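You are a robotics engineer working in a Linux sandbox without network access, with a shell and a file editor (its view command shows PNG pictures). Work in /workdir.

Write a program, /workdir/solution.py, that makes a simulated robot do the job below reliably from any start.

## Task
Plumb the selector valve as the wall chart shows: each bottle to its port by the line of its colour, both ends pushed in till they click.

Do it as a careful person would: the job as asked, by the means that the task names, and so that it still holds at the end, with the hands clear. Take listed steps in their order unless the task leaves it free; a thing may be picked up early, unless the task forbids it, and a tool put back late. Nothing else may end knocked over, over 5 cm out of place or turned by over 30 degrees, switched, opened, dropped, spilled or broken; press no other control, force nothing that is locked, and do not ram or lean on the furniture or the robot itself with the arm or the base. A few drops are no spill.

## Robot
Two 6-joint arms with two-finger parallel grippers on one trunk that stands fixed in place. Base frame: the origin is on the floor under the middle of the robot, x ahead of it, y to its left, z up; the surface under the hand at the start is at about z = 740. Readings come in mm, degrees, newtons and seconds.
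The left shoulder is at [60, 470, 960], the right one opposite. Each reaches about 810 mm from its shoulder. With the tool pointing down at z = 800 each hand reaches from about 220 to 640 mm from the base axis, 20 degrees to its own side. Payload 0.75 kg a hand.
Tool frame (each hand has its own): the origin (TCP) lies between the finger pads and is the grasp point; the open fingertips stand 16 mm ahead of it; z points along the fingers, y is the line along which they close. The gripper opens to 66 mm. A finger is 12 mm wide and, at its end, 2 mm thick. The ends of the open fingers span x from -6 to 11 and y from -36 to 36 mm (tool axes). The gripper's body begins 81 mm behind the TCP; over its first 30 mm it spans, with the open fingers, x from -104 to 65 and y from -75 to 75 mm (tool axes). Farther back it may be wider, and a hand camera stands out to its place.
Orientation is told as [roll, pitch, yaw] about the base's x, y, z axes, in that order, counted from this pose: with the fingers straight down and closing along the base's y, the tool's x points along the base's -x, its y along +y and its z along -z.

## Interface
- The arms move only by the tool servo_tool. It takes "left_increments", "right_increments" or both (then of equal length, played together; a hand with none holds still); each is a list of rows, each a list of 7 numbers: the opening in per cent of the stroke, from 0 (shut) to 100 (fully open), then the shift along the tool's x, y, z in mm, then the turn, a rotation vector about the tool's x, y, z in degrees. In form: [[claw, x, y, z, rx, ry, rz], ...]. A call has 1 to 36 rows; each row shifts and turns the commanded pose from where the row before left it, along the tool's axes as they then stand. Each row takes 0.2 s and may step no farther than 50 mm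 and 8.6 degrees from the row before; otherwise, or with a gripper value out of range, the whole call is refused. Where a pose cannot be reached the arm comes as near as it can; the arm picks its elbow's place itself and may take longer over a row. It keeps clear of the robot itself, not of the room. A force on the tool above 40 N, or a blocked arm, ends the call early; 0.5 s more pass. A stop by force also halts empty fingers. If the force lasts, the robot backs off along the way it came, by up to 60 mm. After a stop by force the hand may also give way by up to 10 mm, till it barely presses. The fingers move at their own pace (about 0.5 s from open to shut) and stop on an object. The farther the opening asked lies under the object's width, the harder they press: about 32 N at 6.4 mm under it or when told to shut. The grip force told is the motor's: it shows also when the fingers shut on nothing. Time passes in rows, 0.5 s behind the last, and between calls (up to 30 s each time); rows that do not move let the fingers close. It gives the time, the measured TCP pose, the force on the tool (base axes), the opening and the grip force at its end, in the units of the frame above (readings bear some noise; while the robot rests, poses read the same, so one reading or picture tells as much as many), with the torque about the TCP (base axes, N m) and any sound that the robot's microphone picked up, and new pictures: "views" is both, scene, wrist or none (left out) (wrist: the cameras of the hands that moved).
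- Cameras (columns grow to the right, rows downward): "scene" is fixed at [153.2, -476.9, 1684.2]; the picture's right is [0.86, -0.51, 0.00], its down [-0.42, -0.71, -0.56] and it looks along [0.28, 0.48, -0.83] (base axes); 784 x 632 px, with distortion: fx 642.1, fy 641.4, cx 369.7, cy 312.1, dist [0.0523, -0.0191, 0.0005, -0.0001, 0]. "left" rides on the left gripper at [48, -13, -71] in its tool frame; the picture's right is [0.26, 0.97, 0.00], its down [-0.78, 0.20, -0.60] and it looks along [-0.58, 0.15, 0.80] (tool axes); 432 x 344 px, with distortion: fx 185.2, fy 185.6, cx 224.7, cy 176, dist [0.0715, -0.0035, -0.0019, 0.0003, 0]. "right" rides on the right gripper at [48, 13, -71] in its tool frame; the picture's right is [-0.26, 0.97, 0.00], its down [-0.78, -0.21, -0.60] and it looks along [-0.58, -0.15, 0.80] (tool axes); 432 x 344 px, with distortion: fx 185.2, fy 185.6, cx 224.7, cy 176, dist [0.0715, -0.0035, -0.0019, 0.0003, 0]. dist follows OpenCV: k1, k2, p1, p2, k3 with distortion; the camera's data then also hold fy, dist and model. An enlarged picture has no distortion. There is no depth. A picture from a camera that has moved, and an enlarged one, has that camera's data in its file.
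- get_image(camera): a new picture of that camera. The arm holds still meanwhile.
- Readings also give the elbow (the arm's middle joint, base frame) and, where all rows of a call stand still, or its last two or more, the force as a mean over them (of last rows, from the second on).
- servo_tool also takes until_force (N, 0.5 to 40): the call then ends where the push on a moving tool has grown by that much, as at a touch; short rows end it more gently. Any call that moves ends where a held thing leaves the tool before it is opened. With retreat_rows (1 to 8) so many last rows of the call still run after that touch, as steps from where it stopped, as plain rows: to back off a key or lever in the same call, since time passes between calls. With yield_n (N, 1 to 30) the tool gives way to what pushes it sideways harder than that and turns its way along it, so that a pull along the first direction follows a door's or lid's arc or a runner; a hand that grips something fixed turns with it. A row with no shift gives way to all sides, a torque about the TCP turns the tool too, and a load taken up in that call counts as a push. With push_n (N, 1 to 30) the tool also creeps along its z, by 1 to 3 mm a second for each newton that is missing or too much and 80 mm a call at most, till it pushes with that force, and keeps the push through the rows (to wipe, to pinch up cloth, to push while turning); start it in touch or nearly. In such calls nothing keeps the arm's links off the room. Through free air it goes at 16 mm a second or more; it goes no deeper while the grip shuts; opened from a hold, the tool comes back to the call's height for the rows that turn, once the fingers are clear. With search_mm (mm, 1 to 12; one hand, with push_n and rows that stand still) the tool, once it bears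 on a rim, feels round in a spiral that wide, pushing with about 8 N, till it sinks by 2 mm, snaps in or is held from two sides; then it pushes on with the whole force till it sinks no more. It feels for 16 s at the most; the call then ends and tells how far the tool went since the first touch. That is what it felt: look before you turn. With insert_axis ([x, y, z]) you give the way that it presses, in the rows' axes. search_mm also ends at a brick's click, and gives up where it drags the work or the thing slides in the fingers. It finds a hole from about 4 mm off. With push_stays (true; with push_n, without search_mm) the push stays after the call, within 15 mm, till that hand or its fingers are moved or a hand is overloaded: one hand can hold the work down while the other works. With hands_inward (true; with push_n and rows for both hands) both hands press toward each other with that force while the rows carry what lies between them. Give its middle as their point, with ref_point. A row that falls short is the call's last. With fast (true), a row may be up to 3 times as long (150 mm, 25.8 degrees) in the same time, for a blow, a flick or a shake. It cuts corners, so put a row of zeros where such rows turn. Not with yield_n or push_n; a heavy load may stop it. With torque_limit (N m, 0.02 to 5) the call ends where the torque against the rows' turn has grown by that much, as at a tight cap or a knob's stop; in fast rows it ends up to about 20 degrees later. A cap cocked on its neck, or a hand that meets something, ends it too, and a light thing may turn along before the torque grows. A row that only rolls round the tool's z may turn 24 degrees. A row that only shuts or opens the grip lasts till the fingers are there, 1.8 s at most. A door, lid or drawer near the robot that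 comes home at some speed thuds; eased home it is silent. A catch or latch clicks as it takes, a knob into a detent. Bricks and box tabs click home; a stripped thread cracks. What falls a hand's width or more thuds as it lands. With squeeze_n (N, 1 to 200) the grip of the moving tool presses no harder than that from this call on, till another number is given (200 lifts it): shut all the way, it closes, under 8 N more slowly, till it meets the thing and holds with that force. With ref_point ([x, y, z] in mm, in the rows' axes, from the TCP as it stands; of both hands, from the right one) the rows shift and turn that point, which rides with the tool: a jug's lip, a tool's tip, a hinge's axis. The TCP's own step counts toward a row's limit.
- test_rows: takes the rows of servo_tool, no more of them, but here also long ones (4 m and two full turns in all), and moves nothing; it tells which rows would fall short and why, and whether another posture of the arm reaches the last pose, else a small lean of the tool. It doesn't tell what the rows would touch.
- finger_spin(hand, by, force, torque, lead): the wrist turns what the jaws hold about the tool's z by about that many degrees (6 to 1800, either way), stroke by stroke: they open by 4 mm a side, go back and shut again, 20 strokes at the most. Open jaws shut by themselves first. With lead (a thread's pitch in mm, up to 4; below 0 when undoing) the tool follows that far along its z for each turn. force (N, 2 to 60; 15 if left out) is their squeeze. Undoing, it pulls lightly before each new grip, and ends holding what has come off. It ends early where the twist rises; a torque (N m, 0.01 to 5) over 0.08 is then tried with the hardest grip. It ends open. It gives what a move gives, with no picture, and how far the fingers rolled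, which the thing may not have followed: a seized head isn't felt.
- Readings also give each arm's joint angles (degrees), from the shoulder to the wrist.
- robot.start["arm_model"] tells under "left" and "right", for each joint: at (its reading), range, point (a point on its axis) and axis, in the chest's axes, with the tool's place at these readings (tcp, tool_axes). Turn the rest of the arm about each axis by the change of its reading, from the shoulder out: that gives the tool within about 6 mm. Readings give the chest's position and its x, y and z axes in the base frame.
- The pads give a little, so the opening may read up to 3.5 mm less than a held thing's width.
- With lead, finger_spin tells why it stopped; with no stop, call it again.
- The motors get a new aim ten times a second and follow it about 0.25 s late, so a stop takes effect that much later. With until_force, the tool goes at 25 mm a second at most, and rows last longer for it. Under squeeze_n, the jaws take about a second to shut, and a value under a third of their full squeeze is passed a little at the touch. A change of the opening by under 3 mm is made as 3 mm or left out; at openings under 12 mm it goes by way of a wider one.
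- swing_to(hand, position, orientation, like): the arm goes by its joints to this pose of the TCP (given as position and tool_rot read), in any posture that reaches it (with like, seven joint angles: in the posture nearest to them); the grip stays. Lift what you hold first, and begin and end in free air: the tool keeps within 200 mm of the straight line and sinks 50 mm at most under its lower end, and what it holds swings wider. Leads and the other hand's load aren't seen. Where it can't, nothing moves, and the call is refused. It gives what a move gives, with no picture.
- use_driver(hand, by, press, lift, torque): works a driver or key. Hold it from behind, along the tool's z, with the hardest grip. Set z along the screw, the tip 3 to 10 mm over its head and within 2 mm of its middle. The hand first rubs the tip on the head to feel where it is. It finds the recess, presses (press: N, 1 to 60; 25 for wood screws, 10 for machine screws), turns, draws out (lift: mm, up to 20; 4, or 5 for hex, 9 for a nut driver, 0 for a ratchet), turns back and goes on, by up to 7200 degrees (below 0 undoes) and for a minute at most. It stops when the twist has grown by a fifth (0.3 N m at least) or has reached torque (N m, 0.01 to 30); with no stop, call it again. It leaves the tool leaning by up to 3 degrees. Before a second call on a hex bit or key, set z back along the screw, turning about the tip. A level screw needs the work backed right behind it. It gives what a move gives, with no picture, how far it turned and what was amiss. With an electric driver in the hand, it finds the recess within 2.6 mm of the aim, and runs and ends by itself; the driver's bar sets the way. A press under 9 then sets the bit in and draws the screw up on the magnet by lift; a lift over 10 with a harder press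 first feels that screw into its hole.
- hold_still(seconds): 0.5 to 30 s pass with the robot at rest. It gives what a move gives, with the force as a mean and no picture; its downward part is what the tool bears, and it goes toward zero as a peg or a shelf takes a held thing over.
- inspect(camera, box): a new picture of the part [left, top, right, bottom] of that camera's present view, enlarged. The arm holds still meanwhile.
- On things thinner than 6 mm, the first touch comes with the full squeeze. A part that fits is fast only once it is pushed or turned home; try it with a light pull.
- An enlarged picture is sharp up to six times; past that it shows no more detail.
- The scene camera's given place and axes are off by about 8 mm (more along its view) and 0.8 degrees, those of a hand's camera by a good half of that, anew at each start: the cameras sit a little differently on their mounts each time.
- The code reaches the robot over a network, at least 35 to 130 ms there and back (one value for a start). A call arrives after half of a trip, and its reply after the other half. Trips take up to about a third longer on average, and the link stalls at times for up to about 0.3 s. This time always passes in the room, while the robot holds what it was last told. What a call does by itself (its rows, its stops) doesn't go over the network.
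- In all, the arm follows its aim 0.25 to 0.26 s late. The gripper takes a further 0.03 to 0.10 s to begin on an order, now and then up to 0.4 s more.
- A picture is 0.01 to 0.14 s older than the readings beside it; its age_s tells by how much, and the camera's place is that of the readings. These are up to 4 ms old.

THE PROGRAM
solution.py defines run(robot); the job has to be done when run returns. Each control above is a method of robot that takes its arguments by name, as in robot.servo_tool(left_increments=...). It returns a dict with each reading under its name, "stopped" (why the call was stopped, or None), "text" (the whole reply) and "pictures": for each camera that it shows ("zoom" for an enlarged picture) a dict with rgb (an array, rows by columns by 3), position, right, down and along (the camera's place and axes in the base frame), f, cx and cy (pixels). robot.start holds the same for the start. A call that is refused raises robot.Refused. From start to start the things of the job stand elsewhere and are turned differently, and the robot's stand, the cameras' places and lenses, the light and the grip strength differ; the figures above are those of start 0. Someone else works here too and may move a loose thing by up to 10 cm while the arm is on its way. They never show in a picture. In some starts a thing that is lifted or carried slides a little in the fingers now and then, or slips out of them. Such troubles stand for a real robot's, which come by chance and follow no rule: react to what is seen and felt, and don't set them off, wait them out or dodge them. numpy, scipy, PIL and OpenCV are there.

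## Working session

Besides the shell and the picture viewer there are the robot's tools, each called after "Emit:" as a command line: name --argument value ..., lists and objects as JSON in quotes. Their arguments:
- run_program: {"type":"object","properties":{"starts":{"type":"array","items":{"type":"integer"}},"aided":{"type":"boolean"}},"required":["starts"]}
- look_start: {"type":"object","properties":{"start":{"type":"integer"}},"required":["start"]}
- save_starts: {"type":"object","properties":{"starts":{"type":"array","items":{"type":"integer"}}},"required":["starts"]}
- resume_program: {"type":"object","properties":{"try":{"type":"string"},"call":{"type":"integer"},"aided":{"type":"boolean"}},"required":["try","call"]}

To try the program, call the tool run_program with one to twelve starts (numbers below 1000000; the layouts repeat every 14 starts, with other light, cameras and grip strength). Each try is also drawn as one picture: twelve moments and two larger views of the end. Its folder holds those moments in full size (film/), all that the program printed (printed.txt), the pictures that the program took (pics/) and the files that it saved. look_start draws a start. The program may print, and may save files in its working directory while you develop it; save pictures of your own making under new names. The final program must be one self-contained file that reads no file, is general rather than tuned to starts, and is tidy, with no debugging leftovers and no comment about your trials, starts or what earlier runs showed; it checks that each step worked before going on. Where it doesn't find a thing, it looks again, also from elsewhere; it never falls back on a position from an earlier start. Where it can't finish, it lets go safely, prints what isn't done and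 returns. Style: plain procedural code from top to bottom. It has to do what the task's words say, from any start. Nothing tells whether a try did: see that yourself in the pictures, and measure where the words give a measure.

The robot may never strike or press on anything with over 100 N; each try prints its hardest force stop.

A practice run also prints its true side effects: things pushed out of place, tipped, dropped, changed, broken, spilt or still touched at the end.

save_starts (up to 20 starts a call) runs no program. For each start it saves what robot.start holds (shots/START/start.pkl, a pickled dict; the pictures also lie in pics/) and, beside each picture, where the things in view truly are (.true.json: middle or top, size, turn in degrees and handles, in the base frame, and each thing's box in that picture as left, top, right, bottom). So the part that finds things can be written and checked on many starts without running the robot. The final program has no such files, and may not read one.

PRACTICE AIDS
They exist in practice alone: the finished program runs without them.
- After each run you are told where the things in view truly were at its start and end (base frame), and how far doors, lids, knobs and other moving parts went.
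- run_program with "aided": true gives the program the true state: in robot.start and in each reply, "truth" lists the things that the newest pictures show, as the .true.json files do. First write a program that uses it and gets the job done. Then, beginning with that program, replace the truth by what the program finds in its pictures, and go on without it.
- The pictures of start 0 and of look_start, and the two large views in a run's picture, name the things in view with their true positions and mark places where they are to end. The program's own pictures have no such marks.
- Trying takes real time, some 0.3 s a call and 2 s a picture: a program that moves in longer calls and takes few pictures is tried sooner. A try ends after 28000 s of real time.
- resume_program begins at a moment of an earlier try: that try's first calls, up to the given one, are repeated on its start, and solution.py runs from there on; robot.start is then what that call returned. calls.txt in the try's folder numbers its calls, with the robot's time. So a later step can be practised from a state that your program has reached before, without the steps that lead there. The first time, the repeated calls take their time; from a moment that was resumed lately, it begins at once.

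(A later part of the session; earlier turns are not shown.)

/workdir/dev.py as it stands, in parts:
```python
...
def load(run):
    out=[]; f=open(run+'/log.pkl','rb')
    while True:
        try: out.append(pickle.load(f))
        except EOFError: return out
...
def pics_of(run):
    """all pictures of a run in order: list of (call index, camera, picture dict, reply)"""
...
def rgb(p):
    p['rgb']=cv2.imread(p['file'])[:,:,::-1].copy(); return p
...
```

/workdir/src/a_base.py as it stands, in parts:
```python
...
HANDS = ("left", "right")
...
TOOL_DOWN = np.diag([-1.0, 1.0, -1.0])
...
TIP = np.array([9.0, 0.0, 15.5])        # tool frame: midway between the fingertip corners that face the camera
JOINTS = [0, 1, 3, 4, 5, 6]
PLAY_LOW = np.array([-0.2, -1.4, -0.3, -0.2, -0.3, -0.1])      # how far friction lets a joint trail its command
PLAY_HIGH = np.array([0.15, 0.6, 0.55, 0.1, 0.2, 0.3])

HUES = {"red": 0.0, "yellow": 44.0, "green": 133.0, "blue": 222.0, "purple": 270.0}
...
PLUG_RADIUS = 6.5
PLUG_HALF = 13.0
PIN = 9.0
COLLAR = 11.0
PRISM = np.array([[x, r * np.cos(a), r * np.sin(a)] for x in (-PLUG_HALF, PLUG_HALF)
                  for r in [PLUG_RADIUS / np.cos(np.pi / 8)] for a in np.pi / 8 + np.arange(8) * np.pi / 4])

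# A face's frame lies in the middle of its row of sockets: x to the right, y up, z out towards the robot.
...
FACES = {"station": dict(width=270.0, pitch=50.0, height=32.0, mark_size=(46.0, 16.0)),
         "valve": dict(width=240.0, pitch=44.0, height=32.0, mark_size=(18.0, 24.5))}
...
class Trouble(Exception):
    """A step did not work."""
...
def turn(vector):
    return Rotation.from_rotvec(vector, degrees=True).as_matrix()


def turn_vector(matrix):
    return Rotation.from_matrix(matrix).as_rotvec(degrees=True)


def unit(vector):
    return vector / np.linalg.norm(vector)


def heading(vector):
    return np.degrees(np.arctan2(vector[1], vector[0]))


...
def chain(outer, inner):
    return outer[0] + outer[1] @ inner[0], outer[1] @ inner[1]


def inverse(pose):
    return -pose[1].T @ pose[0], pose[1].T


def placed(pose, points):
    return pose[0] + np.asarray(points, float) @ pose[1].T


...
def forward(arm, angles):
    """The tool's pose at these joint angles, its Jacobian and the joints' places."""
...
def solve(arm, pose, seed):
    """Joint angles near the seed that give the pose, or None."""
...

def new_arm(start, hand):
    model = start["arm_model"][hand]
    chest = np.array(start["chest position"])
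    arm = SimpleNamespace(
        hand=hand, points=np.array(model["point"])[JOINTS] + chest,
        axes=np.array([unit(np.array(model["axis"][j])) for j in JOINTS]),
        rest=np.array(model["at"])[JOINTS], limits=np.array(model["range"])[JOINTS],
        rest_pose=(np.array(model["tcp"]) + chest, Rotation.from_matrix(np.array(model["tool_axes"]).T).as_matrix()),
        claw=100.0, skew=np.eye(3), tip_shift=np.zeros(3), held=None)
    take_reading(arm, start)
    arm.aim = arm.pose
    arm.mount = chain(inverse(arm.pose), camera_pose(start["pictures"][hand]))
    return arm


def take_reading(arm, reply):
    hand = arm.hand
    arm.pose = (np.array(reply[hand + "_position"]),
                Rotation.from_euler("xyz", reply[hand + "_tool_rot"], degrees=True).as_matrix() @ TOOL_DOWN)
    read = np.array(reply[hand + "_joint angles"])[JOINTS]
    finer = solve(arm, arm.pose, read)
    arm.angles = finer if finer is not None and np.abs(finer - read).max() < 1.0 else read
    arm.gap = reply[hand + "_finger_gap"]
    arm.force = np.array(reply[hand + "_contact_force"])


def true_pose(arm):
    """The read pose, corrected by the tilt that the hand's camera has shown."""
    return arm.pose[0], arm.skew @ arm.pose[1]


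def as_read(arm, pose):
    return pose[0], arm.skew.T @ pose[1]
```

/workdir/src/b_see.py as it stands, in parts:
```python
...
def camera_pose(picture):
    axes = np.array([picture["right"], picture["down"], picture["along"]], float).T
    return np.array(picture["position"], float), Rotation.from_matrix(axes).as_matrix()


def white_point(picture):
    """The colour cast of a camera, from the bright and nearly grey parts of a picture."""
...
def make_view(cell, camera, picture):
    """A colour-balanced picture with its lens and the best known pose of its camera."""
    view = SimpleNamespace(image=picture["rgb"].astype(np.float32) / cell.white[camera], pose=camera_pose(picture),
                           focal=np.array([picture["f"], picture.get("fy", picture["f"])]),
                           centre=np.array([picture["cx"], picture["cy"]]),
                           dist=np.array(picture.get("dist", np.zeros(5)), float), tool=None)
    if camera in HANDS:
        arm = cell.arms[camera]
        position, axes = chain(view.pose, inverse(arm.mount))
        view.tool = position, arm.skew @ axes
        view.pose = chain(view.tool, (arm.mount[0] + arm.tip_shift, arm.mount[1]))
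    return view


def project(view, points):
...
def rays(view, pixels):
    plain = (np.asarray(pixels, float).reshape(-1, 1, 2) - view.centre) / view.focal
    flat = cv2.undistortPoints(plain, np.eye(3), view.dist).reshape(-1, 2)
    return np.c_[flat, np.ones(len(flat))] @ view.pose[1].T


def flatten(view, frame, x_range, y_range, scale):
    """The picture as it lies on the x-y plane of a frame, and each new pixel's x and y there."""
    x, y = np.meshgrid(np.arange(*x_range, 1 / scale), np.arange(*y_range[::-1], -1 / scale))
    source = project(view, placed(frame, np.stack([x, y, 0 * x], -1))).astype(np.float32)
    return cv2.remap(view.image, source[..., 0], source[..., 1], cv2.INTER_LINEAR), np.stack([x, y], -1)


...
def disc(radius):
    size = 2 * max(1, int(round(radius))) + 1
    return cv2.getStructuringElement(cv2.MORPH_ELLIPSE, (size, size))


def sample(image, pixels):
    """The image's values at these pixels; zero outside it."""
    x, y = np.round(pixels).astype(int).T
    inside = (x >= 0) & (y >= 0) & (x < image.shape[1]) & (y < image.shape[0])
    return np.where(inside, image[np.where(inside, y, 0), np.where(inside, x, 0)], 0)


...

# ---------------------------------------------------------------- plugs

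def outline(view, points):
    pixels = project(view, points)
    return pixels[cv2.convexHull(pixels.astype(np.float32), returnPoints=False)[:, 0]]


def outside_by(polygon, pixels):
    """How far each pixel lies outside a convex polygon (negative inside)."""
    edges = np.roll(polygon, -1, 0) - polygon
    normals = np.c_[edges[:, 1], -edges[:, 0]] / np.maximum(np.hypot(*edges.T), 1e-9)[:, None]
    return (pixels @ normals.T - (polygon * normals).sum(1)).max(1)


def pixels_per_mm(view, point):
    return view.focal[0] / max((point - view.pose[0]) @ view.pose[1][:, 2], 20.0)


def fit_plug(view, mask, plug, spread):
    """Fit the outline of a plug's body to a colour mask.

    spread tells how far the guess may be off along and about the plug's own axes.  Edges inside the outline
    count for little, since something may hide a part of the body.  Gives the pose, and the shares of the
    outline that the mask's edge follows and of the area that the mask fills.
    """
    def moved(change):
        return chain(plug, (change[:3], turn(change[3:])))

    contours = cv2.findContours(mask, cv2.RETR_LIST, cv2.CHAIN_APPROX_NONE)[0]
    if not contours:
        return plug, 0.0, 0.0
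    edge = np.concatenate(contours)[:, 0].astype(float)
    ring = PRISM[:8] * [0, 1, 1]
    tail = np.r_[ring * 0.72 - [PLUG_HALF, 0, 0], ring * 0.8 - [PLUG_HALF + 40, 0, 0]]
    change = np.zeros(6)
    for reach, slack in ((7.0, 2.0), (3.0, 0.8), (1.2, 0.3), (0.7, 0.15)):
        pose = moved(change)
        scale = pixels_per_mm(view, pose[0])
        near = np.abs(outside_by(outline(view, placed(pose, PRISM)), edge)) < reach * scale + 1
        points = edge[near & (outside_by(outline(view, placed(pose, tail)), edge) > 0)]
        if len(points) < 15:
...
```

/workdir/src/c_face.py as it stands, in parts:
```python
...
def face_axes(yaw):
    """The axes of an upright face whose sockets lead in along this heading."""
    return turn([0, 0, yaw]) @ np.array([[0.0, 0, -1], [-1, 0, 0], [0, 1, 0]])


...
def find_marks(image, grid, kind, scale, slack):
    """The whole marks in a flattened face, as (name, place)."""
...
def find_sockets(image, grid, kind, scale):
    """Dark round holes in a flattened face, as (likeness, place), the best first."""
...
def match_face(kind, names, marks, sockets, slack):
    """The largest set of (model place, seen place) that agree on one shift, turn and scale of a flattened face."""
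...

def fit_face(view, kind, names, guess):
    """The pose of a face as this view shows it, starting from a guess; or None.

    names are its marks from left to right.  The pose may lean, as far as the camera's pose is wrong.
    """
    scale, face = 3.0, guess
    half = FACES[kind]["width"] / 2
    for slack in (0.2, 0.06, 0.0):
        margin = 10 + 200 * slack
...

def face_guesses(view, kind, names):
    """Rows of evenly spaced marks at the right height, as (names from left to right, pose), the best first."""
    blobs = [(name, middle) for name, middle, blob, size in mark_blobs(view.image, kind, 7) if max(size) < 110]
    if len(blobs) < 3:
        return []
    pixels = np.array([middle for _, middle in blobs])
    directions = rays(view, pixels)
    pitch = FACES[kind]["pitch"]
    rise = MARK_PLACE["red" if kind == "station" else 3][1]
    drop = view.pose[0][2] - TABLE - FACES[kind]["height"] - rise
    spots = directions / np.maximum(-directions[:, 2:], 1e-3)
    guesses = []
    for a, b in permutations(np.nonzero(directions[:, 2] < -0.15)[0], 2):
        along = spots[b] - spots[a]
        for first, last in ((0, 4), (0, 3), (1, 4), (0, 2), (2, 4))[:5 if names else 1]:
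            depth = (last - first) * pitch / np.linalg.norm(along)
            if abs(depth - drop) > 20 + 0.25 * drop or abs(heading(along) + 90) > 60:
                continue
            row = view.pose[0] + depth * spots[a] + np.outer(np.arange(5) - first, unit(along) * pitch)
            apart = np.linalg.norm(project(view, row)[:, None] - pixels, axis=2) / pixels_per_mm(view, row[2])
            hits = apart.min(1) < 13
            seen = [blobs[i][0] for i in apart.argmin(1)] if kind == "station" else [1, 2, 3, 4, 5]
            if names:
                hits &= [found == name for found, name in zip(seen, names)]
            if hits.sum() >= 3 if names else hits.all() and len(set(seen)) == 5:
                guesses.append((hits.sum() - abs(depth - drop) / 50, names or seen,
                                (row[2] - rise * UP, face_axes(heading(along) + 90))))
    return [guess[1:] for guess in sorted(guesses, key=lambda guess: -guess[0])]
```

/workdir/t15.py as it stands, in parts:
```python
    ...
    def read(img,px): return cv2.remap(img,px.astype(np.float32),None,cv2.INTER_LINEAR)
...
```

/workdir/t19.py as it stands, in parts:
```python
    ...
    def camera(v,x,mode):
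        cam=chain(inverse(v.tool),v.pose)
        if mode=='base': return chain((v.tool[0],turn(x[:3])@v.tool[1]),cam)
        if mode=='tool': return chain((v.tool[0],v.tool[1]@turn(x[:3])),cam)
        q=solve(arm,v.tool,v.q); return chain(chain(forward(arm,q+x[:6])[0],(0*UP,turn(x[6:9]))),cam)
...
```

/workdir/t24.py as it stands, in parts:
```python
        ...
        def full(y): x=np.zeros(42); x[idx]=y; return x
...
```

View /workdir/start0/pics/000_scene.png

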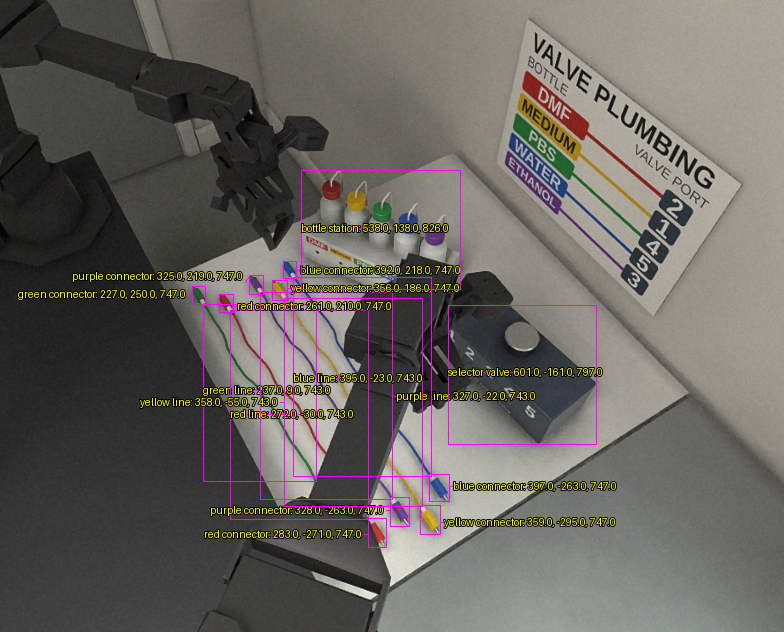

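```bash
cd /workdir && mkdir -p old && cp -r src old/src2 && mv t[0-9]*.py old/ && python3 - <<'E'
import pickle,numpy as np
np.set_printoptions(suppress=True,linewidth=200,precision=2)
s=pickle.load(open('shots/0/start.pkl','rb'))
print(s.keys()); print(s['arm_model']['left']['range'], s['arm_model']['right']['range'])
print({k:v for k,v in s['pictures']['left'].items() if k!='rgb'})
print(s['text'][:1500])
E
cat runs/009_start0/solution.py | head -80; cat runs/009_start0/out.txt | head -60
```

```text
dict_keys(['stopped', 'text', 'time_s', 'left_position', 'left_tool_rot', 'left_contact_force', 'left_torque', 'left_finger_gap', 'left_grasp_force', 'left_joint angles', 'left_elbow', 'right_position', 'right_tool_rot', 'right_contact_force', 'right_torque', 'right_finger_gap', 'right_grasp_force', 'right_joint angles', 'right_elbow', 'chest position', 'chest axes', 'pictures', 'arm_model'])
[[-175.0, 175.0], [-104.0, 70.0], [0.0, 0.0], [2.0, 178.0], [-175.0, 175.0], [-105.0, 126.0], [-175.0, 175.0]] [[-175.0, 175.0], [-104.0, 70.0], [0.0, 0.0], [2.0, 178.0], [-175.0, 175.0], [-105.0, 126.0], [-175.0, 175.0]]
{'position': array([ 285.8,  105.2, 1079.1]), 'right': array([-0.25,  0.97,  0.01]), 'down': array([0.78, 0.2 , 0.59]), 'along': array([ 0.57,  0.16, -0.81]), 'f': 185.2, 'cx': 224.7, 'cy': 176.0, 'fy': 185.6, 'dist': array([ 0.07, -0.  , -0.  ,  0.  ,  0.  ]), 'model': 'radial', 'age_s': 0.094}
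time_s: 0.0
left_position: [333.7, 118.7, 1008.6]
left_tool_rot: [0.6, 0.4, 0.0]
left_contact_force: [0.4, -0.3, 0.0]
left_torque: [-0.04, 0.0, 0.0]
left_finger_gap: 66.0
left_grasp_force: 0.1
left_joint angles: [52.1, 17.9, 0.0, 75.7, 0.0, 87.2, 52.0]
left_elbow: [150.9, 353.0, 1227.1]
right_position: [369.7, -196.0, 1009.4]
right_tool_rot: [-0.5, 0.5, 0.1]
right_contact_force: [0.4, -0.8, 0.1]
right_torque: [-0.03, -0.01, 0.0]
right_finger_gap: 66.0
right_grasp_force: 0.1
right_joint angles: [41.5, 11.4, 0.0, 85.0, 0.0, 84.4, 41.4]
right_elbow: [148.0, -391.8, 1242.0]
chest position: [0.1, -0.0, 960.0]
chest axes: [[1.0, 0.0, 0.0], [0.0, 1.0, 0.0], [0.0, 0.0, 1.0]]
import sys; sys.path.insert(0,'/workdir')
from lib import *
from dev import logto
def run(robot):
    robot=Rec(robot); L=logto(); cell=new_cell(robot)
    def go(h,pose,tol=3):
        a=cell.arms[h]; drive(cell,{h:between(a.aim,as_read(a,pose))}); n=robot.n; settle(cell,h,pose,tol); L(robot.n,'go',h,pose[0],np.round(miss(a,as_read(a,pose)),2),robot.n-n,a.angles,a.force)
    def grasp_pose(plug,tilt,up=0):
        yaw=heading(plug[1][:,0]); axes=tool_axes(yaw,tilt)
        return plug[0]+turn([0,0,yaw])@[-6,0,-5.5+up]-axes@TIP,axes
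    h='left'; colour='yellow'; at=[356,186,747.]; kind='station'; index=1
    a=cell.arms[h]
    go(h,(np.array([330,170*SIDE[h],930.]),tool_axes(0,0)))
    v=zoom(cell,h,placed(a.pose,[TIP+[0,33,0],TIP-[0,33,0]]),18); a.tip_shift=fingertip_shift(v,a.gap); L(a.tip_shift)
    go(h,(np.array([340,150*SIDE[h],950.]),tool_axes(0,40)))
    v=snap(cell,h); g=face_guesses(v,kind,None); L(len(g))
    for names,guess in g[:4]:
        v=zoom(cell,h,placed(guess,[[-135,0,0],[135,0,0],[-135,40,0],[135,40,0]]),15); face=fit_face(v,kind,names,guess); L(names,guess[0],face)
        if face: break
    plug=(np.array(at),turn([0,0,90*SIDE[h]]))
    go(h,grasp_pose(plug,25,70))
    v=snap(cell,h); f=lying_plugs(v,colour); L('found',[(p[0],heading(p[1][:,0]),q) for p,q in f])
    plug=min(f,key=lambda x:np.linalg.norm(x[0][0]-plug[0]))[0]
    for up in (35,12,0):
        if up==12: a.claw=45
        go(h,grasp_pose(plug,25,up),0.7 if up<10 else 2)
        v=zoom(cell,h,placed(plug,PRISM),14); plug,fo,fi=fit_plug(v,colour_mask(v.image,colour,window=9),plug,np.array([8,8,8,5,5,10.]))
        L(robot.n,' up',up,'plug',plug[0],turn_vector(plug[1]@turn([0,0,-90*SIDE[h]])),round(fo,2),round(fi,2),'in tool',chain(inverse(v.tool),plug)[0])
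    a.claw=0; r=drive(cell,{h:[a.aim]*4}); a.held=chain(inverse(v.tool),plug)
    def hand_check():
        plug=chain(true_pose(a),a.held)
        v=zoom(cell,h,placed(plug,PRISM),8); plug,fo,fi=fit_plug(v,colour_mask(v.image,colour,window=9),plug,np.array([4,4,4,5,5,10.]))
        a.held=chain(inverse(v.tool),plug); L('held',a.held[0],turn_vector(a.held[1]),fo,fi)
    go(h,(true_pose(a)[0]+[0,-15,70],true_pose(a)[1])); hand_check()
    def before(face,off,up,side=0):
        yaw=heading(-face[1][:,2]); A=face_axes(yaw)
        return chain((placed(face,socket_place(kind,index))+A@[side,up,22+off],turn([0,0,yaw])),inverse(a.held))
    for off,up in ((30,90),(20,70),(10,40),(10,25),(12,0)):
        go(h,before(face,off,up),0.7 if up<50 else 2)
        snap(cell,h)
        s=socket_place(kind,index)
        v=zoom(cell,h,placed(face,s+np.array([[-60,-10,0],[110 if up>60 else 60,-10,0],[-60,35,0],[60,35,0]])),8); f2=fit_face(v,kind,names,face)
        if f2: face=f2; L('  face',placed(face,s),turn_vector(f2[1]@face_axes(heading(-f2[1][:,2])).T),heading(-f2[1][:,2]),len(v.pairs[0]))
        image,grid=flatten(v,face,(-135,135),(-15,15),3.0); L('  sockets',[(round(float(q),2),p) for q,p in find_sockets(image,grid,kind,3.0)])
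    zoom(cell,h,[placed(face,s)],20)
    hand_check()
    checkpoint(cell,'pre',face=face,names=names)
2 go left [330. 170. 930.] [1.57 0.66] 1 [47.84 12.19 99.37  0.16 67.89 48.04] [ 4.6 -5.1 -0.2]
[-0.65  7.05  2.4 ]
5 go left [340. 150. 950.] [1.55 0.5 ] 1 [ 64.83   6.26 113.51 -48.28  51.88  92.96] [ 3.  -5.5 -1.1]
1
['red', 'yellow', 'green', 'blue', 'purple'] [519.46 124.09 779.97] (array([509.45, 123.12, 787.71]), array([[ 0.43,  0.01, -0.9 ],
       [-0.9 , -0.06, -0.43],
       [-0.06,  1.  , -0.02]]))
9 go left [356.   181.61 829.35] [1.   0.28] 1 [ 51.53  35.56  86.7  -15.4   78.4  147.51] [-3.7  5.   0.9]
found [(array([365.03, 194.03, 756.54]), np.float64(85.70009372492866), np.float64(0.8280164957329316))]
12 go left [364.7  189.65 803.89] [1.95 0.23] 1 [ 50.44  37.2   89.3  -17.74  72.66 144.38] [ 0.8 -1.7  2.4]
13  up 35 plug [364.17 194.37 754.22] [ 1.44 -0.11 -4.46] 0.88 0.87 in tool [17.76  1.86 45.44]
16 go left [363.83 189.98 778.57] [1.8  0.31] 2 [ 50.93  40.42  89.39 -18.14  70.08 145.64] [0.5 0.1 0.8]
17  up 12 plug [364.36 191.93 754.12] [ 1.98  0.61 -4.66] 0.87 0.83 in tool [ 8.21 -1.64 21.97]
24 go left [364.01 187.55 766.47] [0.38 0.34] 6 [ 50.91  41.97  88.74 -17.97  68.91 145.92] [ 3.9 -3.5 -2.5]
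25  up 0 plug [364.8  191.21 753.71] [ 2.11  0.55 -4.77] 0.87 0.81 in tool [ 2.07 -0.69 13.39]
28 go left [363.2 172.7 836.4] [1.4  0.18] 1 [ 52.24  35.91  84.07 -16.77  79.61 143.36] [-0.4  0.1 -3.6]
held [5.72 0.09 6.18] [   1.36 -150.19    2.81] 0.5901154109309169 0.7414421346398645
31 go left [442.67 147.08 888.9 ] [0.5  0.42] 1 [ 50.95  28.15  88.38 -33.44  58.67  93.42] [ 4.1 -6.3 -1.8]
  sockets [(0.97, array([73.33,  2.33])), (0.91, array([75.67, -2.02]))]
35 go left [451.71 151.34 868.9 ] [1.7  0.12] 1 [ 49.72  30.3   89.08 -34.85  55.66  94.89] [ 0.9 -2.3  2.1]
  sockets []
45 go left [460.76 155.61 838.9 ] [1.28 0.28] 7 [ 48.88  33.94  89.28 -36.44  52.43  96.73] [-0.2  1.6 -3.6]
  sockets [(1.0, array([42.33,  2.98])), (0.97, array([44.33, -1.  ])), (0.83, array([39.66,  7.99]))]
52 go left [460.76 155.61 823.9 ] [0.66 0.54] 4 [ 48.69  35.39  89.56 -36.93  50.8   98.22] [-5.5  0.6 -2.4]
  sockets [(0.97, array([49.33, -7.67])), (0.92, array([42.  ,  5.67]))]
62 go left [458.95 154.76 798.9 ] [0.81 0.12] 7 [ 48.97  38.09  90.5  -39.21  48.08 101.2 ] [-1.  -0.4  1.9]
  sockets [(1.0, array([45.33,  3.01])), (0.93, array([49.66, -4.34])), (0.92, array([41.67,  9.33])), (0.8, array([43.33,  6.33]))]
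held [  8.7   -1.67 -12.63] [  -6.84 -156.82   -0.07] 0.3387629087161583 0.7927256146081234
```

```bash
cd /workdir && python3 - <<'E'
import re
a=open('src/a_base.py').read()
head=a[:a.index('def new_arm')]
head=head.replace('''PLAY_LOW = np.array([-0.2, -1.4, -0.3, -0.2, -0.3, -0.1])      # how far friction lets a joint trail its command
PLAY_HIGH = np.array([0.15, 0.6, 0.55, 0.1, 0.2, 0.3])
''','''PLAY = np.array([[-0.2, -1.4, -0.3, -0.2, -0.3, -0.1],      # how far friction lets each joint trail its command,
                 [0.15, 0.6, 0.55, 0.1, 0.2, 0.3]])         # turning down and turning up
ERROR_SPREAD = np.array([1.0, 1.5, 1.5, 2.5, 2.5, 2.5, 0.7, 0.7, 0.7])      # joint readings, and the camera's turn
''')
head=head.replace('''PLUG_HALF = 13.0
PIN = 9.0
COLLAR = 11.0
PRISM = np.array([[x, r * np.cos(a), r * np.sin(a)] for x in (-PLUG_HALF, PLUG_HALF)
                  for r in [PLUG_RADIUS / np.cos(np.pi / 8)] for a in np.pi / 8 + np.arange(8) * np.pi / 4])
''','''PLUG_HALF = 13.0
PIN_END = 23.0
COLLAR_END = -23.0
PLUG_BOX = np.array(list(product((COLLAR_END - 6, PIN_END), (-7, 7), (-7, 7))))
''')
head+='''def new_arm(start, hand):
    """An arm's model and state.  errors holds what its joint readings lack and how its camera is turned."""
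    model = start["arm_model"][hand]
    chest = np.array(start["chest position"])
    arm = SimpleNamespace(
        hand=hand, points=np.array(model["point"])[JOINTS] + chest,
        axes=np.array([unit(np.array(model["axis"][j])) for j in JOINTS]),
        rest=np.array(model["at"])[JOINTS], limits=np.array(model["range"])[JOINTS],
        rest_pose=(np.array(model["tcp"]) + chest, Rotation.from_matrix(np.array(model["tool_axes"]).T).as_matrix()),
        errors=np.zeros(9), camera_shift=np.zeros(3), play=PLAY.copy(), claw=100.0, held=None, sightings=[])
    take_reading(arm, start)
    arm.aim = forward(arm, arm.angles)[0]
    arm.mount = chain(inverse(arm.aim), camera_pose(start["pictures"][hand]))
    return arm


def take_reading(arm, reply):
    """Note an arm's readings.  The joint angles are worked out from the tool's pose, which is told more finely."""
    hand = arm.hand
    axes = Rotation.from_euler("xyz", reply[hand + "_tool_rot"], degrees=True).as_matrix() @ TOOL_DOWN
    rough = np.array(reply[hand + "_joint angles"])[JOINTS]
    fine = solve(arm, (np.array(reply[hand + "_position"]), axes), rough)
    arm.angles = rough if fine is None else fine
    arm.gap = reply[hand + "_finger_gap"]
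    arm.force = np.array(reply[hand + "_contact_force"])


def tool_pose(arm):
    return forward(arm, arm.angles + arm.errors[:6])[0]


def eye_pose(arm, angles, errors):
    """The pose of a hand's camera.  Its turn is counted about the fingertips, whose place in its view is known."""
    twist = turn(errors[6:])
    mount = TIP + twist @ (arm.mount[0] + arm.camera_shift - TIP), twist @ arm.mount[1]
    return chain(forward(arm, angles + errors[:6])[0], mount)
'''
open('src/a_base.py','w').write(head)

b=open('src/b_see.py').read()
b=b.replace('''dist=np.array(picture.get("dist", np.zeros(5)), float), tool=None)''','''dist=np.array(picture.get("dist", np.zeros(5)), float))''')
b=b.replace('''        position, axes = chain(view.pose, inverse(arm.mount))
        view.tool = position, arm.skew @ axes
        view.pose = chain(view.tool, (arm.mount[0] + arm.tip_shift, arm.mount[1]))
''','''        angles = solve(arm, chain(view.pose, inverse(arm.mount)), arm.angles)
        view.angles = arm.angles if angles is None else angles
        view.tool = forward(arm, view.angles + arm.errors[:6])[0]
        view.pose = eye_pose(arm, view.angles, arm.errors)
''')
i=b.index('# ---------------------------------------------------------------- plugs')
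b=b[:i]
b=b.replace('''def flatten(view''','''def pixels_per_mm(view, point):
    return view.focal[0] / max((point - view.pose[0]) @ view.pose[1][:, 2], 20.0)


def flatten(view''')
b=b.replace('''def sample(image, pixels):
    """The image's values at these pixels; zero outside it."""
    x, y = np.round(pixels).astype(int).T
    inside = (x >= 0) & (y >= 0) & (x < image.shape[1]) & (y < image.shape[0])
    return np.where(inside, image[np.where(inside, y, 0), np.where(inside, x, 0)], 0)
''','''def sample(image, pixels):
    """The image's values at a table of pixels; zero outside it."""
    return cv2.remap(image, pixels.astype(np.float32), None, cv2.INTER_LINEAR)
''')
b=b.replace('''    source = project(view, placed(frame, np.stack([x, y, 0 * x], -1))).astype(np.float32)
    return cv2.remap(view.image, source[..., 0], source[..., 1], cv2.INTER_LINEAR), np.stack([x, y], -1)
''','''    return sample(view.image, project(view, placed(frame, np.stack([x, y, 0 * x], -1)))), np.stack([x, y], -1)
''')
b+='''# ---------------------------------------------------------------- plugs

def plug_model():
    """Points on a plug's edges as (place, direction, both normals) and on its skin as (place, normal, coloured)."""
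    ahead = np.array([1.0, 0.0, 0.0])
    edges, skin = [], []
    for angle in range(0, 360, 45):
        flat, next_flat, last, corner = (turn([angle + more, 0, 0])[:, 2] for more in (0, 45, -22.5, 22.5))
        front, back, neck, tail = [[x * ahead + radius * side / np.cos(np.pi / 8) for side in (last, corner)] for x, radius in
                                   ((PLUG_HALF, PLUG_RADIUS), (-PLUG_HALF, PLUG_RADIUS), (-PLUG_HALF, 3.8), (COLLAR_END, 2.0))]
        cone = unit(flat - 0.18 * ahead)
        for (a, b), normals, count in ((front, (flat, ahead), 4), (back, (flat, -ahead), 4), (neck, (cone, cone), 3),
                                       (tail, (cone, cone), 2), ((front[1], back[1]), (flat, next_flat), 8)):
            edges += [[a + (b - a) * share, unit(b - a), *normals] for share in (np.arange(count) + 0.5) / count]
        skin += [[x * ahead + radius * flat, flat, np.full(3, coloured)] for x, radius, coloured in
                 ((11, 6.5, 1), (4, 6.5, 1), (-4, 6.5, 1), (-11, 6.5, 1), (-16, 3.3, 0), (-20, 2.5, 0), (-27, 2, 1))]
    return np.array(edges).transpose(1, 0, 2), np.array(skin).transpose(1, 0, 2)


PLUG_EDGES, PLUG_SKIN = plug_model()


def tint(image, colour):
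    """How surely each pixel shows a line's colour, from 0 to 1."""
    hue, saturation, value = cv2.split(cv2.cvtColor(cv2.GaussianBlur(image, (0, 0), 0.7), cv2.COLOR_RGB2HSV))
    off = np.abs((hue - HUES[colour] + 180) % 360 - 180)
    return np.clip((25 - off) / 10, 0, 1) * np.clip((saturation * value / (value + 10) - 0.12) / 0.2, 0, 1)


def fit_plug(view, colour, guess, spread, seed=0):
    """Fit a plug's edges and colours to a view by narrowing down a cloud of poses.

    spread tells how far the guess may be off: along the line of sight, then along and about the plug's axes.
    Gives the pose and how well it fits, from 0 to 2.
    """
    random = np.random.default_rng(seed)
    (edges, directions, normals, next_normals), (skin, skin_normals, coloured) = PLUG_EDGES, PLUG_SKIN
    brightness, colouring = np.sqrt(view.image + 4), tint(view.image, colour)
    sight = np.r_[unit((guess[0] - view.pose[0]) @ guess[1]), 0, 0, 0] * spread[0]
    mean, cloud = np.zeros(6), np.diag(np.square(spread[1:])) + np.outer(sight, sight)
    weights = np.linalg.inv(cloud)
    for count, blur in zip([900] + [300] * 13, np.geomspace(1.0, 0.1, 14)):
        blur = max(blur * pixels_per_mm(view, guess[0]), 0.8)
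        smooth = cv2.GaussianBlur(brightness, (0, 0), blur)
        pose = chain(guess, (mean[:3], turn(mean[3:])))
        eye = (view.pose[0] - pose[0]) @ pose[1]
        seen = np.maximum(((eye - edges) * normals).sum(1), ((eye - edges) * next_normals).sum(1)) > 0.05 * np.linalg.norm(eye)
        lit = ((eye - skin) * skin_normals).sum(1) > 0.3 * np.hypot(*eye[1:])
        if not lit.any():
            return guess, 0.0
        run = project(view, placed(pose, edges[seen] + 0.1 * directions[seen])) - project(view, placed(pose, edges[seen]))
        run = (run / (np.linalg.norm(run, axis=1, keepdims=True) + 1e-9)).astype(np.float32)
        trials = np.r_[[mean], random.multivariate_normal(mean, cloud, count)]
        points = trials[:, None, :3] + np.r_[edges[seen], skin[lit]] @ turn(trials[:, 3:]).transpose(0, 2, 1)
        on_edges, on_skin = np.split(project(view, placed(guess, points)), [seen.sum()], axis=1)
        x, y = (sample(cv2.Sobel(smooth, cv2.CV_32F, dx, 1 - dx), on_edges) * blur / 8 for dx in (1, 0))
        across, along = (np.linalg.norm(slope, axis=-1) for slope in (x * run[:, 1:] - y * run[:, :1], x * run[:, :1] + y * run[:, 1:]))
        sharp = np.maximum(across - along, 0)
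        shade = sample(cv2.GaussianBlur(colouring, (0, 0), blur), on_skin)
        quality = (sharp / (sharp + 0.15)).mean(1) + 1 - np.abs(shade - coloured[lit, 0]).mean(1)
        best = trials[np.argsort(0.005 * (trials @ weights * trials).sum(1) - quality)[:25]]
        step = best.mean(0) - mean
        mean, cloud = mean + step, 0.25 * cloud + 0.75 * (np.cov(best.T) + 0.5 * np.outer(step, step))
    return chain(guess, (mean[:3], turn(mean[3:]))), quality[0]


def best_fit(view, colour, guesses, spread):
    """The best of several fits, fitted once more from where it ended."""
    fits = [fit_plug(view, colour, guess, spread, seed) for seed, guess in enumerate(guesses)]
    fits.append(fit_plug(view, colour, max(fits, key=lambda fit: fit[1])[0], 0.4 * np.array(spread)))
    return max(fits, key=lambda fit: fit[1])


def plug_guesses(view, colour, level):
    """Poses at which a plug of this colour seems to lie with its middle at that height, the likeliest first."""
    colouring = tint(view.image, colour)
    mask = cv2.morphologyEx((colouring > 0.6).astype(np.uint8), cv2.MORPH_CLOSE, np.ones((2, 2)))
    rows, columns = np.nonzero(mask)
    if not len(rows):
        return []
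    depth = (level - view.pose[0][2]) / np.minimum(rays(view, np.c_[columns, rows])[:, 2], -1e-3)
    thickness = np.zeros(mask.shape, np.float32)
    thickness[rows, columns] = cv2.distanceTransform(mask, cv2.DIST_L2, 5)[rows, columns] * depth / view.focal[0]
    pattern = np.array([[x, y, 0.0, weight / len(xs) / len(ys)] for xs, ys, weight in (
        (range(-10, 11, 2), (-4, 0, 4), 2.0), (range(-10, 11, 4), (-12, 12), -1.0), ((-27, -30, -33), range(-3, 4), 1.5),
        ((-19, -21), (-1, 0, 1), -0.5), ((26, 29, 32), (-2, 0, 2), -0.5)) for x in xs for y in ys])
    turns = turn([[0, 0, yaw] for yaw in range(0, 360, 10)])
    guesses = []
    for row, column in np.argwhere((thickness > 4.0) & (thickness < 14) & (thickness == cv2.dilate(thickness, disc(4)))):
        ray = rays(view, [column, row])[0]
        if unit(ray)[2] > -0.25:
            continue
        spot = view.pose[0] + ray * (level - view.pose[0][2]) / ray[2]
        poses = [(spot + shift * axes[:, 0], axes) for axes in turns for shift in (-8, -4, 0, 4, 8)]
        likeness = sample(colouring, project(view, [placed(pose, pattern[:, :3]) for pose in poses])) @ pattern[:, 3]
        guesses.append((likeness.max(), poses[likeness.argmax()]))
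    apart = []
    for likeness, pose in sorted(guesses, key=lambda guess: -guess[0]):
        if likeness > 1.0 and all(np.linalg.norm(pose[0] - other[0]) > 18 for other in apart):
            apart.append(pose)
    return apart
'''
open('src/b_see.py','w').write(b)

c=open('src/c_face.py').read()
i=c.index('def fit_face'); j=c.index('def face_guesses')
c=c[:i]+'''def fit_face(view, kind, names, guess, near=False):
    """The pose of a face as this view shows it, with the points that tell it and their pixels; or None.

    names are its marks from left to right.  near says that the guess is good to a few mm, so that a few points
    will do.  Otherwise the pose may lean, as far as the camera's pose is wrong.
    """
    scale, face = 3.0, guess
    half = FACES[kind]["width"] / 2
    upright = face_axes(heading(-guess[1][:, 2]))
    for slack in (0.03, 0.0) if near else (0.2, 0.06, 0.0):
        margin = 10 + 200 * slack
        image, grid = flatten(view, face, (-half - margin, half + margin), (-margin, 40 + margin), scale)
        sockets = [at for _, at in find_sockets(image, grid, kind, scale)[:10]]
        pairs = match_face(kind, names, find_marks(image, grid, kind, scale, slack), sockets, slack)
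        if len(pairs) < (3 if near else 4):
            return None
        models, places = np.array(pairs).transpose(1, 0, 2)
        seen = project(view, placed(face, places))
        noise = max(0.15 * pixels_per_mm(view, face[0]), 0.2)
        spread = np.array([2, 2, 2, 0.3, 0.3, 0.3] if near else [100, 100, 100, 3, 3, 30])

        def moved(change):
            return guess[0] + change[:3], turn(change[3:]) @ upright

        def residuals(change):
            return np.r_[(project(view, placed(moved(change), models)) - seen).ravel() / noise, change / spread]

        fit = least_squares(residuals, least_squares(residuals, np.zeros(6)).x, loss="soft_l1")
        face = moved(fit.x)
    good = np.abs(fit.fun[:-6]).reshape(-1, 2).max(1) < 3
    on_row = good & (models[:, 1] == 0)
    enough = good.sum() >= 3 if near else good.sum() >= 5 and on_row.sum() >= 2 and np.ptp(models[good, 0]) > 80
    return (face, models[good], seen[good]) if enough else None


def calibrate(arm, face):
    """Find the arm's errors and the face's pose that explain all its sightings of that face."""
    yaw = heading(-face[1][:, 2])

    def moved(change):
        return face[0] + change[9:12], face_axes(yaw + change[12])

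    def residuals(change):
        errors = arm.errors + change[:9]
        parts = [errors / ERROR_SPREAD]
        for view, models, seen in arm.sightings:
            view.pose = eye_pose(arm, view.angles, errors)
            off = (project(view, placed(moved(change), models)) - seen) / pixels_per_mm(view, face[0])
            parts += [off.mean(0) / 0.6, (off - off.mean(0)).ravel() / 0.25]
        return np.concatenate(parts)

    fit = least_squares(residuals, np.zeros(13), loss="soft_l1", f_scale=2.0)
    arm.errors = arm.errors + fit.x[:9]
    return moved(fit.x), np.sqrt(np.mean(fit.fun ** 2))


'''+c[j:]
open('src/c_face.py','w').write(c)
E
cat > src/d_move.py <<'E'

# ---------------------------------------------------------------- moving

def steps_needed(start, end, step):
    return int(np.ceil(max(np.linalg.norm(end[0] - start[0]) / step,
                           np.linalg.norm(turn_vector(end[1] @ start[1].T)) / min(5.5, step / 2), 1)))


def between(start, end, count):
    """Evenly spaced poses that lead straight from one pose to another."""
    rotation = turn_vector(end[1] @ start[1].T)
    return [(start[0] + (end[0] - start[0]) * share, turn(rotation * share) @ start[1])
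            for share in np.arange(1, count + 1) / count]


def drive(cell, commands, **options):
    """Send commanded poses for one or both hands as rows; gives the last reply."""
    for first in range(0, max(map(len, commands.values())), 36):
        rows = {}
        for hand, poses in commands.items():
            arm = cell.arms[hand]
            rows[hand + "_increments"] = []
            for pose in poses[first:first + 36]:
                shift, axes = chain(inverse(arm.aim), pose)
                rows[hand + "_increments"].append([float(value) for value in (arm.claw, *shift, *turn_vector(axes))])
                arm.aim = pose[0], Rotation.from_matrix(pose[1]).as_matrix()
        reply = cell.robot.servo_tool(**rows, **options)
        for arm in cell.arms.values():
            take_reading(arm, reply)
        if reply["stopped"] or "out of reach" in reply["text"]:
            for hand in commands:
                cell.arms[hand].aim = forward(cell.arms[hand], cell.arms[hand].angles)[0]
            break
    return reply


def lag_of(arm):
    """How far each joint trails its command."""
    commanded = solve(arm, arm.aim, arm.angles)
    return np.zeros(6) if commanded is None else commanded - arm.angles


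def commands_for(arm, poses):
    """Commands that lead the tool through these poses although each joint trails, and the joints' last steps."""
    angles, lag, commands = arm.angles, np.clip(lag_of(arm), arm.play[0] - 0.6, arm.play[1] + 0.6), []
    for pose in poses:
        wanted = solve(arm, pose, angles + arm.errors[:6])
        if wanted is None:
            raise Trouble(f"the {arm.hand} hand cannot reach {np.round(pose[0])}")
        change, angles = wanted - arm.errors[:6] - angles, wanted - arm.errors[:6]
        needed = np.where(change > 0, np.maximum(lag, arm.play[1]), np.minimum(lag, arm.play[0]))
        lag = lag + np.clip(np.abs(change) * len(poses) / [0.08, 0.12, 0.12, 0.25, 0.25, 0.4], 0, 1) ** 2 * (needed - lag)
        commands.append(forward(arm, angles + lag)[0])
    return commands, change


def move(cell, goals, step=25.0):
    """Move one or both hands straight to their goals, and learn from it how far the joints trail."""
    arms = [cell.arms[hand] for hand in goals]
    count = max(steps_needed(tool_pose(arm), goals[arm.hand], step) for arm in arms)
    plans = {arm.hand: commands_for(arm, between(tool_pose(arm), goals[arm.hand], count)) for arm in arms}
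    reply = drive(cell, {hand: commands + 2 * commands[-1:] for hand, (commands, _) in plans.items()})
    if reply["stopped"]:
        raise Trouble(f"a move was stopped: {reply['stopped']}")
    for arm in arms:
        change, lag = plans[arm.hand][1], lag_of(arm)
        for joint in np.nonzero(np.abs(change) > 0.15)[0]:
            way = int(change[joint] > 0)
            arm.play[way, joint] += 0.4 * (np.clip(lag[joint], PLAY[way, joint] - 0.8, PLAY[way, joint] + 0.8) - arm.play[way, joint])
    return reply


def miss(pose, goal):
    """How far a pose is from a goal, in mm and in degrees."""
    return np.linalg.norm(goal[0] - pose[0]), np.linalg.norm(turn_vector(goal[1] @ pose[1].T))


def settle(cell, hand, goal, within, step=15.0):
    """Bring a hand to a pose, correcting by its readings."""
    for _ in range(6):
        distance, angle = miss(tool_pose(cell.arms[hand]), goal)
        if distance < within and angle < 0.5 + 0.5 * within:
            return
        move(cell, {hand: goal}, step)


def set_claw(cell, hand, claw):
    arm = cell.arms[hand]
    arm.claw = claw
    return drive(cell, {hand: [arm.aim] * 4})


# ---------------------------------------------------------------- looking

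def snap(cell, camera):
    return make_view(cell, camera, cell.robot.get_image(camera=camera)["pictures"][camera])


def zoom(cell, camera, points, margin=8.0):
    """An enlarged view of these points, with so many mm round them."""
    whole = SimpleNamespace(**vars(cell.lenses[camera]))
    if camera in HANDS:
        arm = cell.arms[camera]
        whole.pose = eye_pose(arm, arm.angles, arm.errors)
    pixels = project(whole, points)
    size = np.array(whole.image.shape[1::-1], float)
    pad = margin * pixels_per_mm(whole, np.mean(points, axis=0))
    low, high = np.clip(pixels.min(0) - pad, 0, size), np.clip(pixels.max(0) + pad, 0, size)
    half = size / 2 * np.clip(((high - low) / size).max(), 1 / 6, 1)
    middle = np.clip((low + high) / 2, half, size - half)
    box = [int(round(value)) for value in (*(middle - half), *(middle + half))]
    return make_view(cell, camera, cell.robot.inspect(camera=camera, box=box)["pictures"]["zoom"])


def new_cell(robot):
    """All that is known of the robot and its work."""
    pictures = robot.start["pictures"]
    cell = SimpleNamespace(robot=robot, arms={hand: new_arm(robot.start, hand) for hand in HANDS},
                           white={camera: white_point(picture) for camera, picture in pictures.items()})
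    cell.lenses = {camera: make_view(cell, camera, picture) for camera, picture in pictures.items()}
    return cell
E
cat > lib.py <<'E'
import glob, pickle, os, time, json
for _f in sorted(glob.glob('/workdir/src/*.py')): exec(compile(open(_f).read(),_f,'exec'))
from dev import Rec, load, pics_of, rgb, logto
np.set_printoptions(suppress=True,linewidth=200,precision=2)
def cell_of(start): return new_cell(SimpleNamespace(start=start))
def draw_plug(im,view,plug,col=(255,255,255)):
    P,T,N1,N2=PLUG_EDGES; eye=(view.pose[0]-plug[0])@plug[1]
    seen=np.maximum(((eye-P)*N1).sum(1),((eye-P)*N2).sum(1))>0
    for p in project(view,placed(plug,P[seen])): cv2.circle(im,tuple(int(x) for x in np.clip(np.round(p*16),-1e6,1e6)),12,col,-1,cv2.LINE_AA,4)
    a,b=np.round(project(view,placed(plug,[[13,0,0],[23,0,0]]))).astype(int); cv2.line(im,tuple(map(int,a)),tuple(map(int,b)),(0,255,255),1)
def bgr(view): return np.clip(view.image,0,255).astype(np.uint8)[:,:,::-1].copy()
def start_of(run):
    s=load(run)[0][2]
    for i,cam,p,r in pics_of(run):
        if i==0: s['pictures'][cam]=rgb(p)
    return s
def checkpoint(cell,name,**extra):
    d={k:v for k,v in vars(cell).items() if k!='robot'}
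    st=dict(cell.robot.start)
    pickle.dump((d,st,extra,cell.robot.n),open(f'ck_{name}_{cell.robot.n}.pkl','wb'))
def restore(robot,path):
    d,st,extra,n=pickle.load(open(path,'rb')); now=robot.start; robot.start=st
    return SimpleNamespace(robot=robot,**d),extra
def brief(text):
    keep=[l for l in text.splitlines() if not l.startswith(('left_','right_','chest','time_s')) and 'joints allow' not in l]
    return ' | '.join(keep)
def truth(k):
    T={}
    for cam in ('scene','left','right'):
        for x in json.load(open(f'/workdir/shots/{k}/pics/000_{cam}.true.json'))['things']: T[(x['name'],tuple(x['centre']))]=x
    return list(T.values())
def faces_of(T):
    F={}
    for x in T:
        for kind,n in (('station','bottle station'),('valve','selector valve')):
            if x['name']==n:
                yaw=(x['yaw']+90+90)%180-90; A=face_axes(yaw); F[kind]=(np.array([*x['centre'][:2],772])+50*A[:,2],A)
    return F
E
cat > u1.py <<'E'
from lib import *
import random
run='runs/011_start0'
s=start_of(run); cell=cell_of(s); cell.arms['left'].camera_shift=np.array([-0.65,7.05,2.4]); cell.arms['right'].camera_shift=np.array([-7.19,-3.34,3.19])
G={'station':(np.array([504,120,785.]),face_axes(25.5)),'valve':(np.array([551,-157,780.]),face_axes(11))}; NAMES={'station':list(HUES),'valve':[1,2,3,4,5]}
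log=load(run); data={h:[] for h in HANDS}
for i,cam,p,r in pics_of(run)[3:-1]:
    h=log[i][1]['camera']; kind='station' if h=='left' else 'valve'; a=cell.arms[h]; q0=a.angles.copy(); take_reading(a,r)
    v=make_view(cell,h,rgb(p)); f=fit_face(v,kind,NAMES[kind],G[kind]) if cam=='zoom' else None
    if f and np.abs(a.angles-q0).max()>1: data[h].append((v,f[1],f[2]))
for h,kind in (('left','station'),('right','valve')):
    a=cell.arms[h]; D=data[h]; print(h,len(D))
    for n in (3,4,6,6,6,10,len(D)):
        a.sightings=random.sample(D,n); a.errors=np.zeros(9); t=time.time(); face,rms=calibrate(a,G[kind]); t=time.time()-t
        out=[]
        for v,m,se in D:
            v.pose=eye_pose(a,v.angles,a.errors); f=fit_face(v,kind,NAMES[kind],face,near=True)
            if f: out.append(f[0][0]-face[0])
        print(n,a.errors,face[0],round(heading(-face[1][:,2]),2),'rms',round(rms,2),len(out),np.std(out,0),round(t,2))
E
python3 u1.py
```

```text
left 24
3 [-0.32 -0.75 -0.03  1.04 -1.94  3.96 -0.48 -0.54 -0.26] [507.06 114.21 791.39] 28.74 rms 0.55 24 [1.31 1.3  2.11] 0.11
4 [-0.53 -1.14  0.61  0.6  -2.03  3.51  0.01 -0.16 -0.2 ] [508.92 117.58 791.89] 27.92 rms 0.52 24 [1.94 1.21 2.72] 0.11
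6 [-2.2  -0.22 -0.6   1.45 -2.2   2.6  -0.18 -0.33 -0.21] [519.3  124.69 788.22] 29.31 rms 0.78 24 [0.82 1.04 1.22] 0.27
6 [-8.17  0.24 -0.85  1.93 -2.3   2.91 -0.3  -0.5  -0.18] [551.47 172.7  784.55] 35.65 rms 1.1 24 [0.46 0.74 0.77] 0.23
6 [-5.82  0.16 -0.14  2.06 -3.2   3.38 -0.51 -1.1  -0.18] [537.84 152.74 782.53] 33.59 rms 0.87 24 [1.26 0.75 0.88] 0.21
10 [-15.42   0.46  -0.94   1.82  -2.64   2.93  -0.53  -0.58  -0.19] [585.92 236.2  783.77] 42.82 rms 1.26 24 [0.68 0.85 0.73] 0.45
24 [-23.49   0.13  -0.77   1.86  -2.25   2.8   -0.25  -0.47  -0.19] [612.72 313.31 785.64] 50.79 rms 1.2 24 [0.49 0.78 0.87] 1.19
right 25
3 [-0.38  0.16 -1.94  2.47  0.96 -0.47  0.02 -1.34 -0.04] [ 560.34 -155.8   788.02] 8.35 rms 0.57 25 [0.82 0.92 1.15] 0.07
4 [-0.46 -0.82 -1.56  3.29  0.92 -1.54  0.59 -0.78 -0.13] [ 558.41 -154.87  794.02] 8.88 rms 0.64 25 [1.32 0.86 1.14] 0.12
6 [-0.91 -0.94 -1.49  2.66  1.19 -0.77  0.27 -0.95 -0.22] [ 561.11 -160.5   795.07] 8.18 rms 0.78 25 [0.72 0.97 0.8 ] 0.2
6 [-1.37  0.32 -1.98  2.26  0.92 -0.17  0.03 -1.25  0.  ] [ 566.02 -164.6   787.63] 7.32 rms 0.64 25 [0.87 1.   1.24] 0.17
6 [-0.93 -0.88 -1.53  2.93  1.05 -0.64  0.48 -0.91 -0.11] [ 561.93 -160.18  795.3 ] 7.59 rms 0.63 25 [0.97 0.73 0.8 ] 0.17
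10 [-2.8  -0.23 -2.01  2.56  1.05 -0.47  0.21 -0.85 -0.14] [ 573.29 -176.33  792.3 ] 5.94 rms 0.75 25 [0.83 0.84 0.9 ] 0.3
25 [-28.81  -1.29  -0.93   2.64   0.86  -0.44   0.28  -0.91  -0.05] [ 646.17 -431.52  795.26] -20.38 rms 1.36 25 [0.75 0.64 0.67] 2.01
```

```bash
cd /workdir && python3 - <<'E'
c=open('src/c_face.py').read()
c=c.replace('''    yaw = heading(-face[1][:, 2])

    def moved(change):
        return face[0] + change[9:12]''','''    yaw = heading(-face[1][:, 2])
    scales = [pixels_per_mm(view, face[0]) for view, _, _ in arm.sightings]

    def moved(change):
        return face[0] + change[9:12]''')
c=c.replace('''        for view, models, seen in arm.sightings:
            view.pose''','''        for (view, models, seen), scale in zip(arm.sightings, scales):
            view.pose''')
c=c.replace("- seen) / pixels_per_mm(view, face[0])\n","- seen) / scale\n")
open('src/c_face.py','w').write(c)
E
python3 u1.py
```

```text
left 24
3 [ 0.   -0.05 -1.32  1.67 -2.27  1.59 -0.36 -0.46 -0.16] [507.74 103.7  790.53] 26.35 rms 0.59 24 [0.86 2.08 0.89] 0.09
4 [ 0.   -0.37 -0.44  1.97 -3.01  2.97 -1.4  -0.63 -0.29] [503.7  104.85 787.98] 27.74 rms 0.92 24 [1.02 0.65 0.69] 0.11
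6 [ 0.   -0.06 -0.8   1.85 -2.59  2.71 -0.7  -0.4  -0.06] [504.96 103.72 788.01] 27.24 rms 0.96 24 [0.52 0.87 0.65] 0.18
6 [-0.    0.13 -1.12  1.88 -2.34  2.46 -0.39 -0.46  0.16] [506.4  103.22 788.04] 26.76 rms 0.81 24 [0.56 1.46 0.71] 0.15
6 [ 0.    0.17 -0.98  1.66 -3.17  2.92 -1.35 -0.79 -0.27] [506.38 103.05 787.42] 27.54 rms 0.85 24 [1.27 0.95 0.78] 0.17
10 [-0.   -0.18 -0.58  2.01 -2.36  2.76 -0.48 -0.52 -0.22] [503.69 106.17 786.93] 27.44 rms 0.91 24 [0.42 0.64 0.81] 0.26
24 [ 0.   -0.08 -0.62  2.1  -2.49  2.84 -0.56 -0.55 -0.26] [503.31 105.65 786.14] 27.59 rms 0.96 24 [0.46 0.55 0.65] 0.7
right 25
3 [-0.   -1.   -1.34  2.65  0.66 -0.19  0.75 -0.72 -0.04] [ 558.52 -151.93  795.96] 8.33 rms 0.47 25 [1.12 0.97 0.83] 0.08
4 [-0.   -0.19 -1.73  2.51  0.99 -0.78 -0.05 -1.2  -0.05] [ 557.28 -152.46  790.28] 9.04 rms 0.55 25 [0.81 0.92 1.03] 0.09
6 [ 0.   -1.33 -0.93  2.82  0.91 -1.07  0.31 -0.83  0.03] [ 555.08 -153.83  795.65] 8.8 rms 0.67 25 [0.68 0.83 0.7 ] 0.13
6 [-0.   -1.29 -1.2   2.45  1.   -0.81  0.26 -1.   -0.05] [ 556.58 -153.32  797.08] 8.96 rms 0.79 25 [0.72 0.9  0.89] 0.13
6 [-0.   -0.19 -1.96  2.73  1.11 -0.84  0.14 -1.1  -0.12] [ 558.15 -151.14  791.98] 9.04 rms 0.65 25 [0.84 0.86 1.  ] 0.17
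10 [ 0.   -1.12 -1.34  2.79  1.13 -0.77  0.44 -0.82 -0.09] [ 556.07 -152.81  796.08] 8.77 rms 0.67 25 [0.7 0.9 0.7] 0.24
25 [-0.   -0.91 -1.42  2.73  1.03 -0.62  0.36 -0.92 -0.1 ] [ 556.51 -152.73  794.74] 8.68 rms 0.77 25 [0.72 0.8  0.74] 0.71
```

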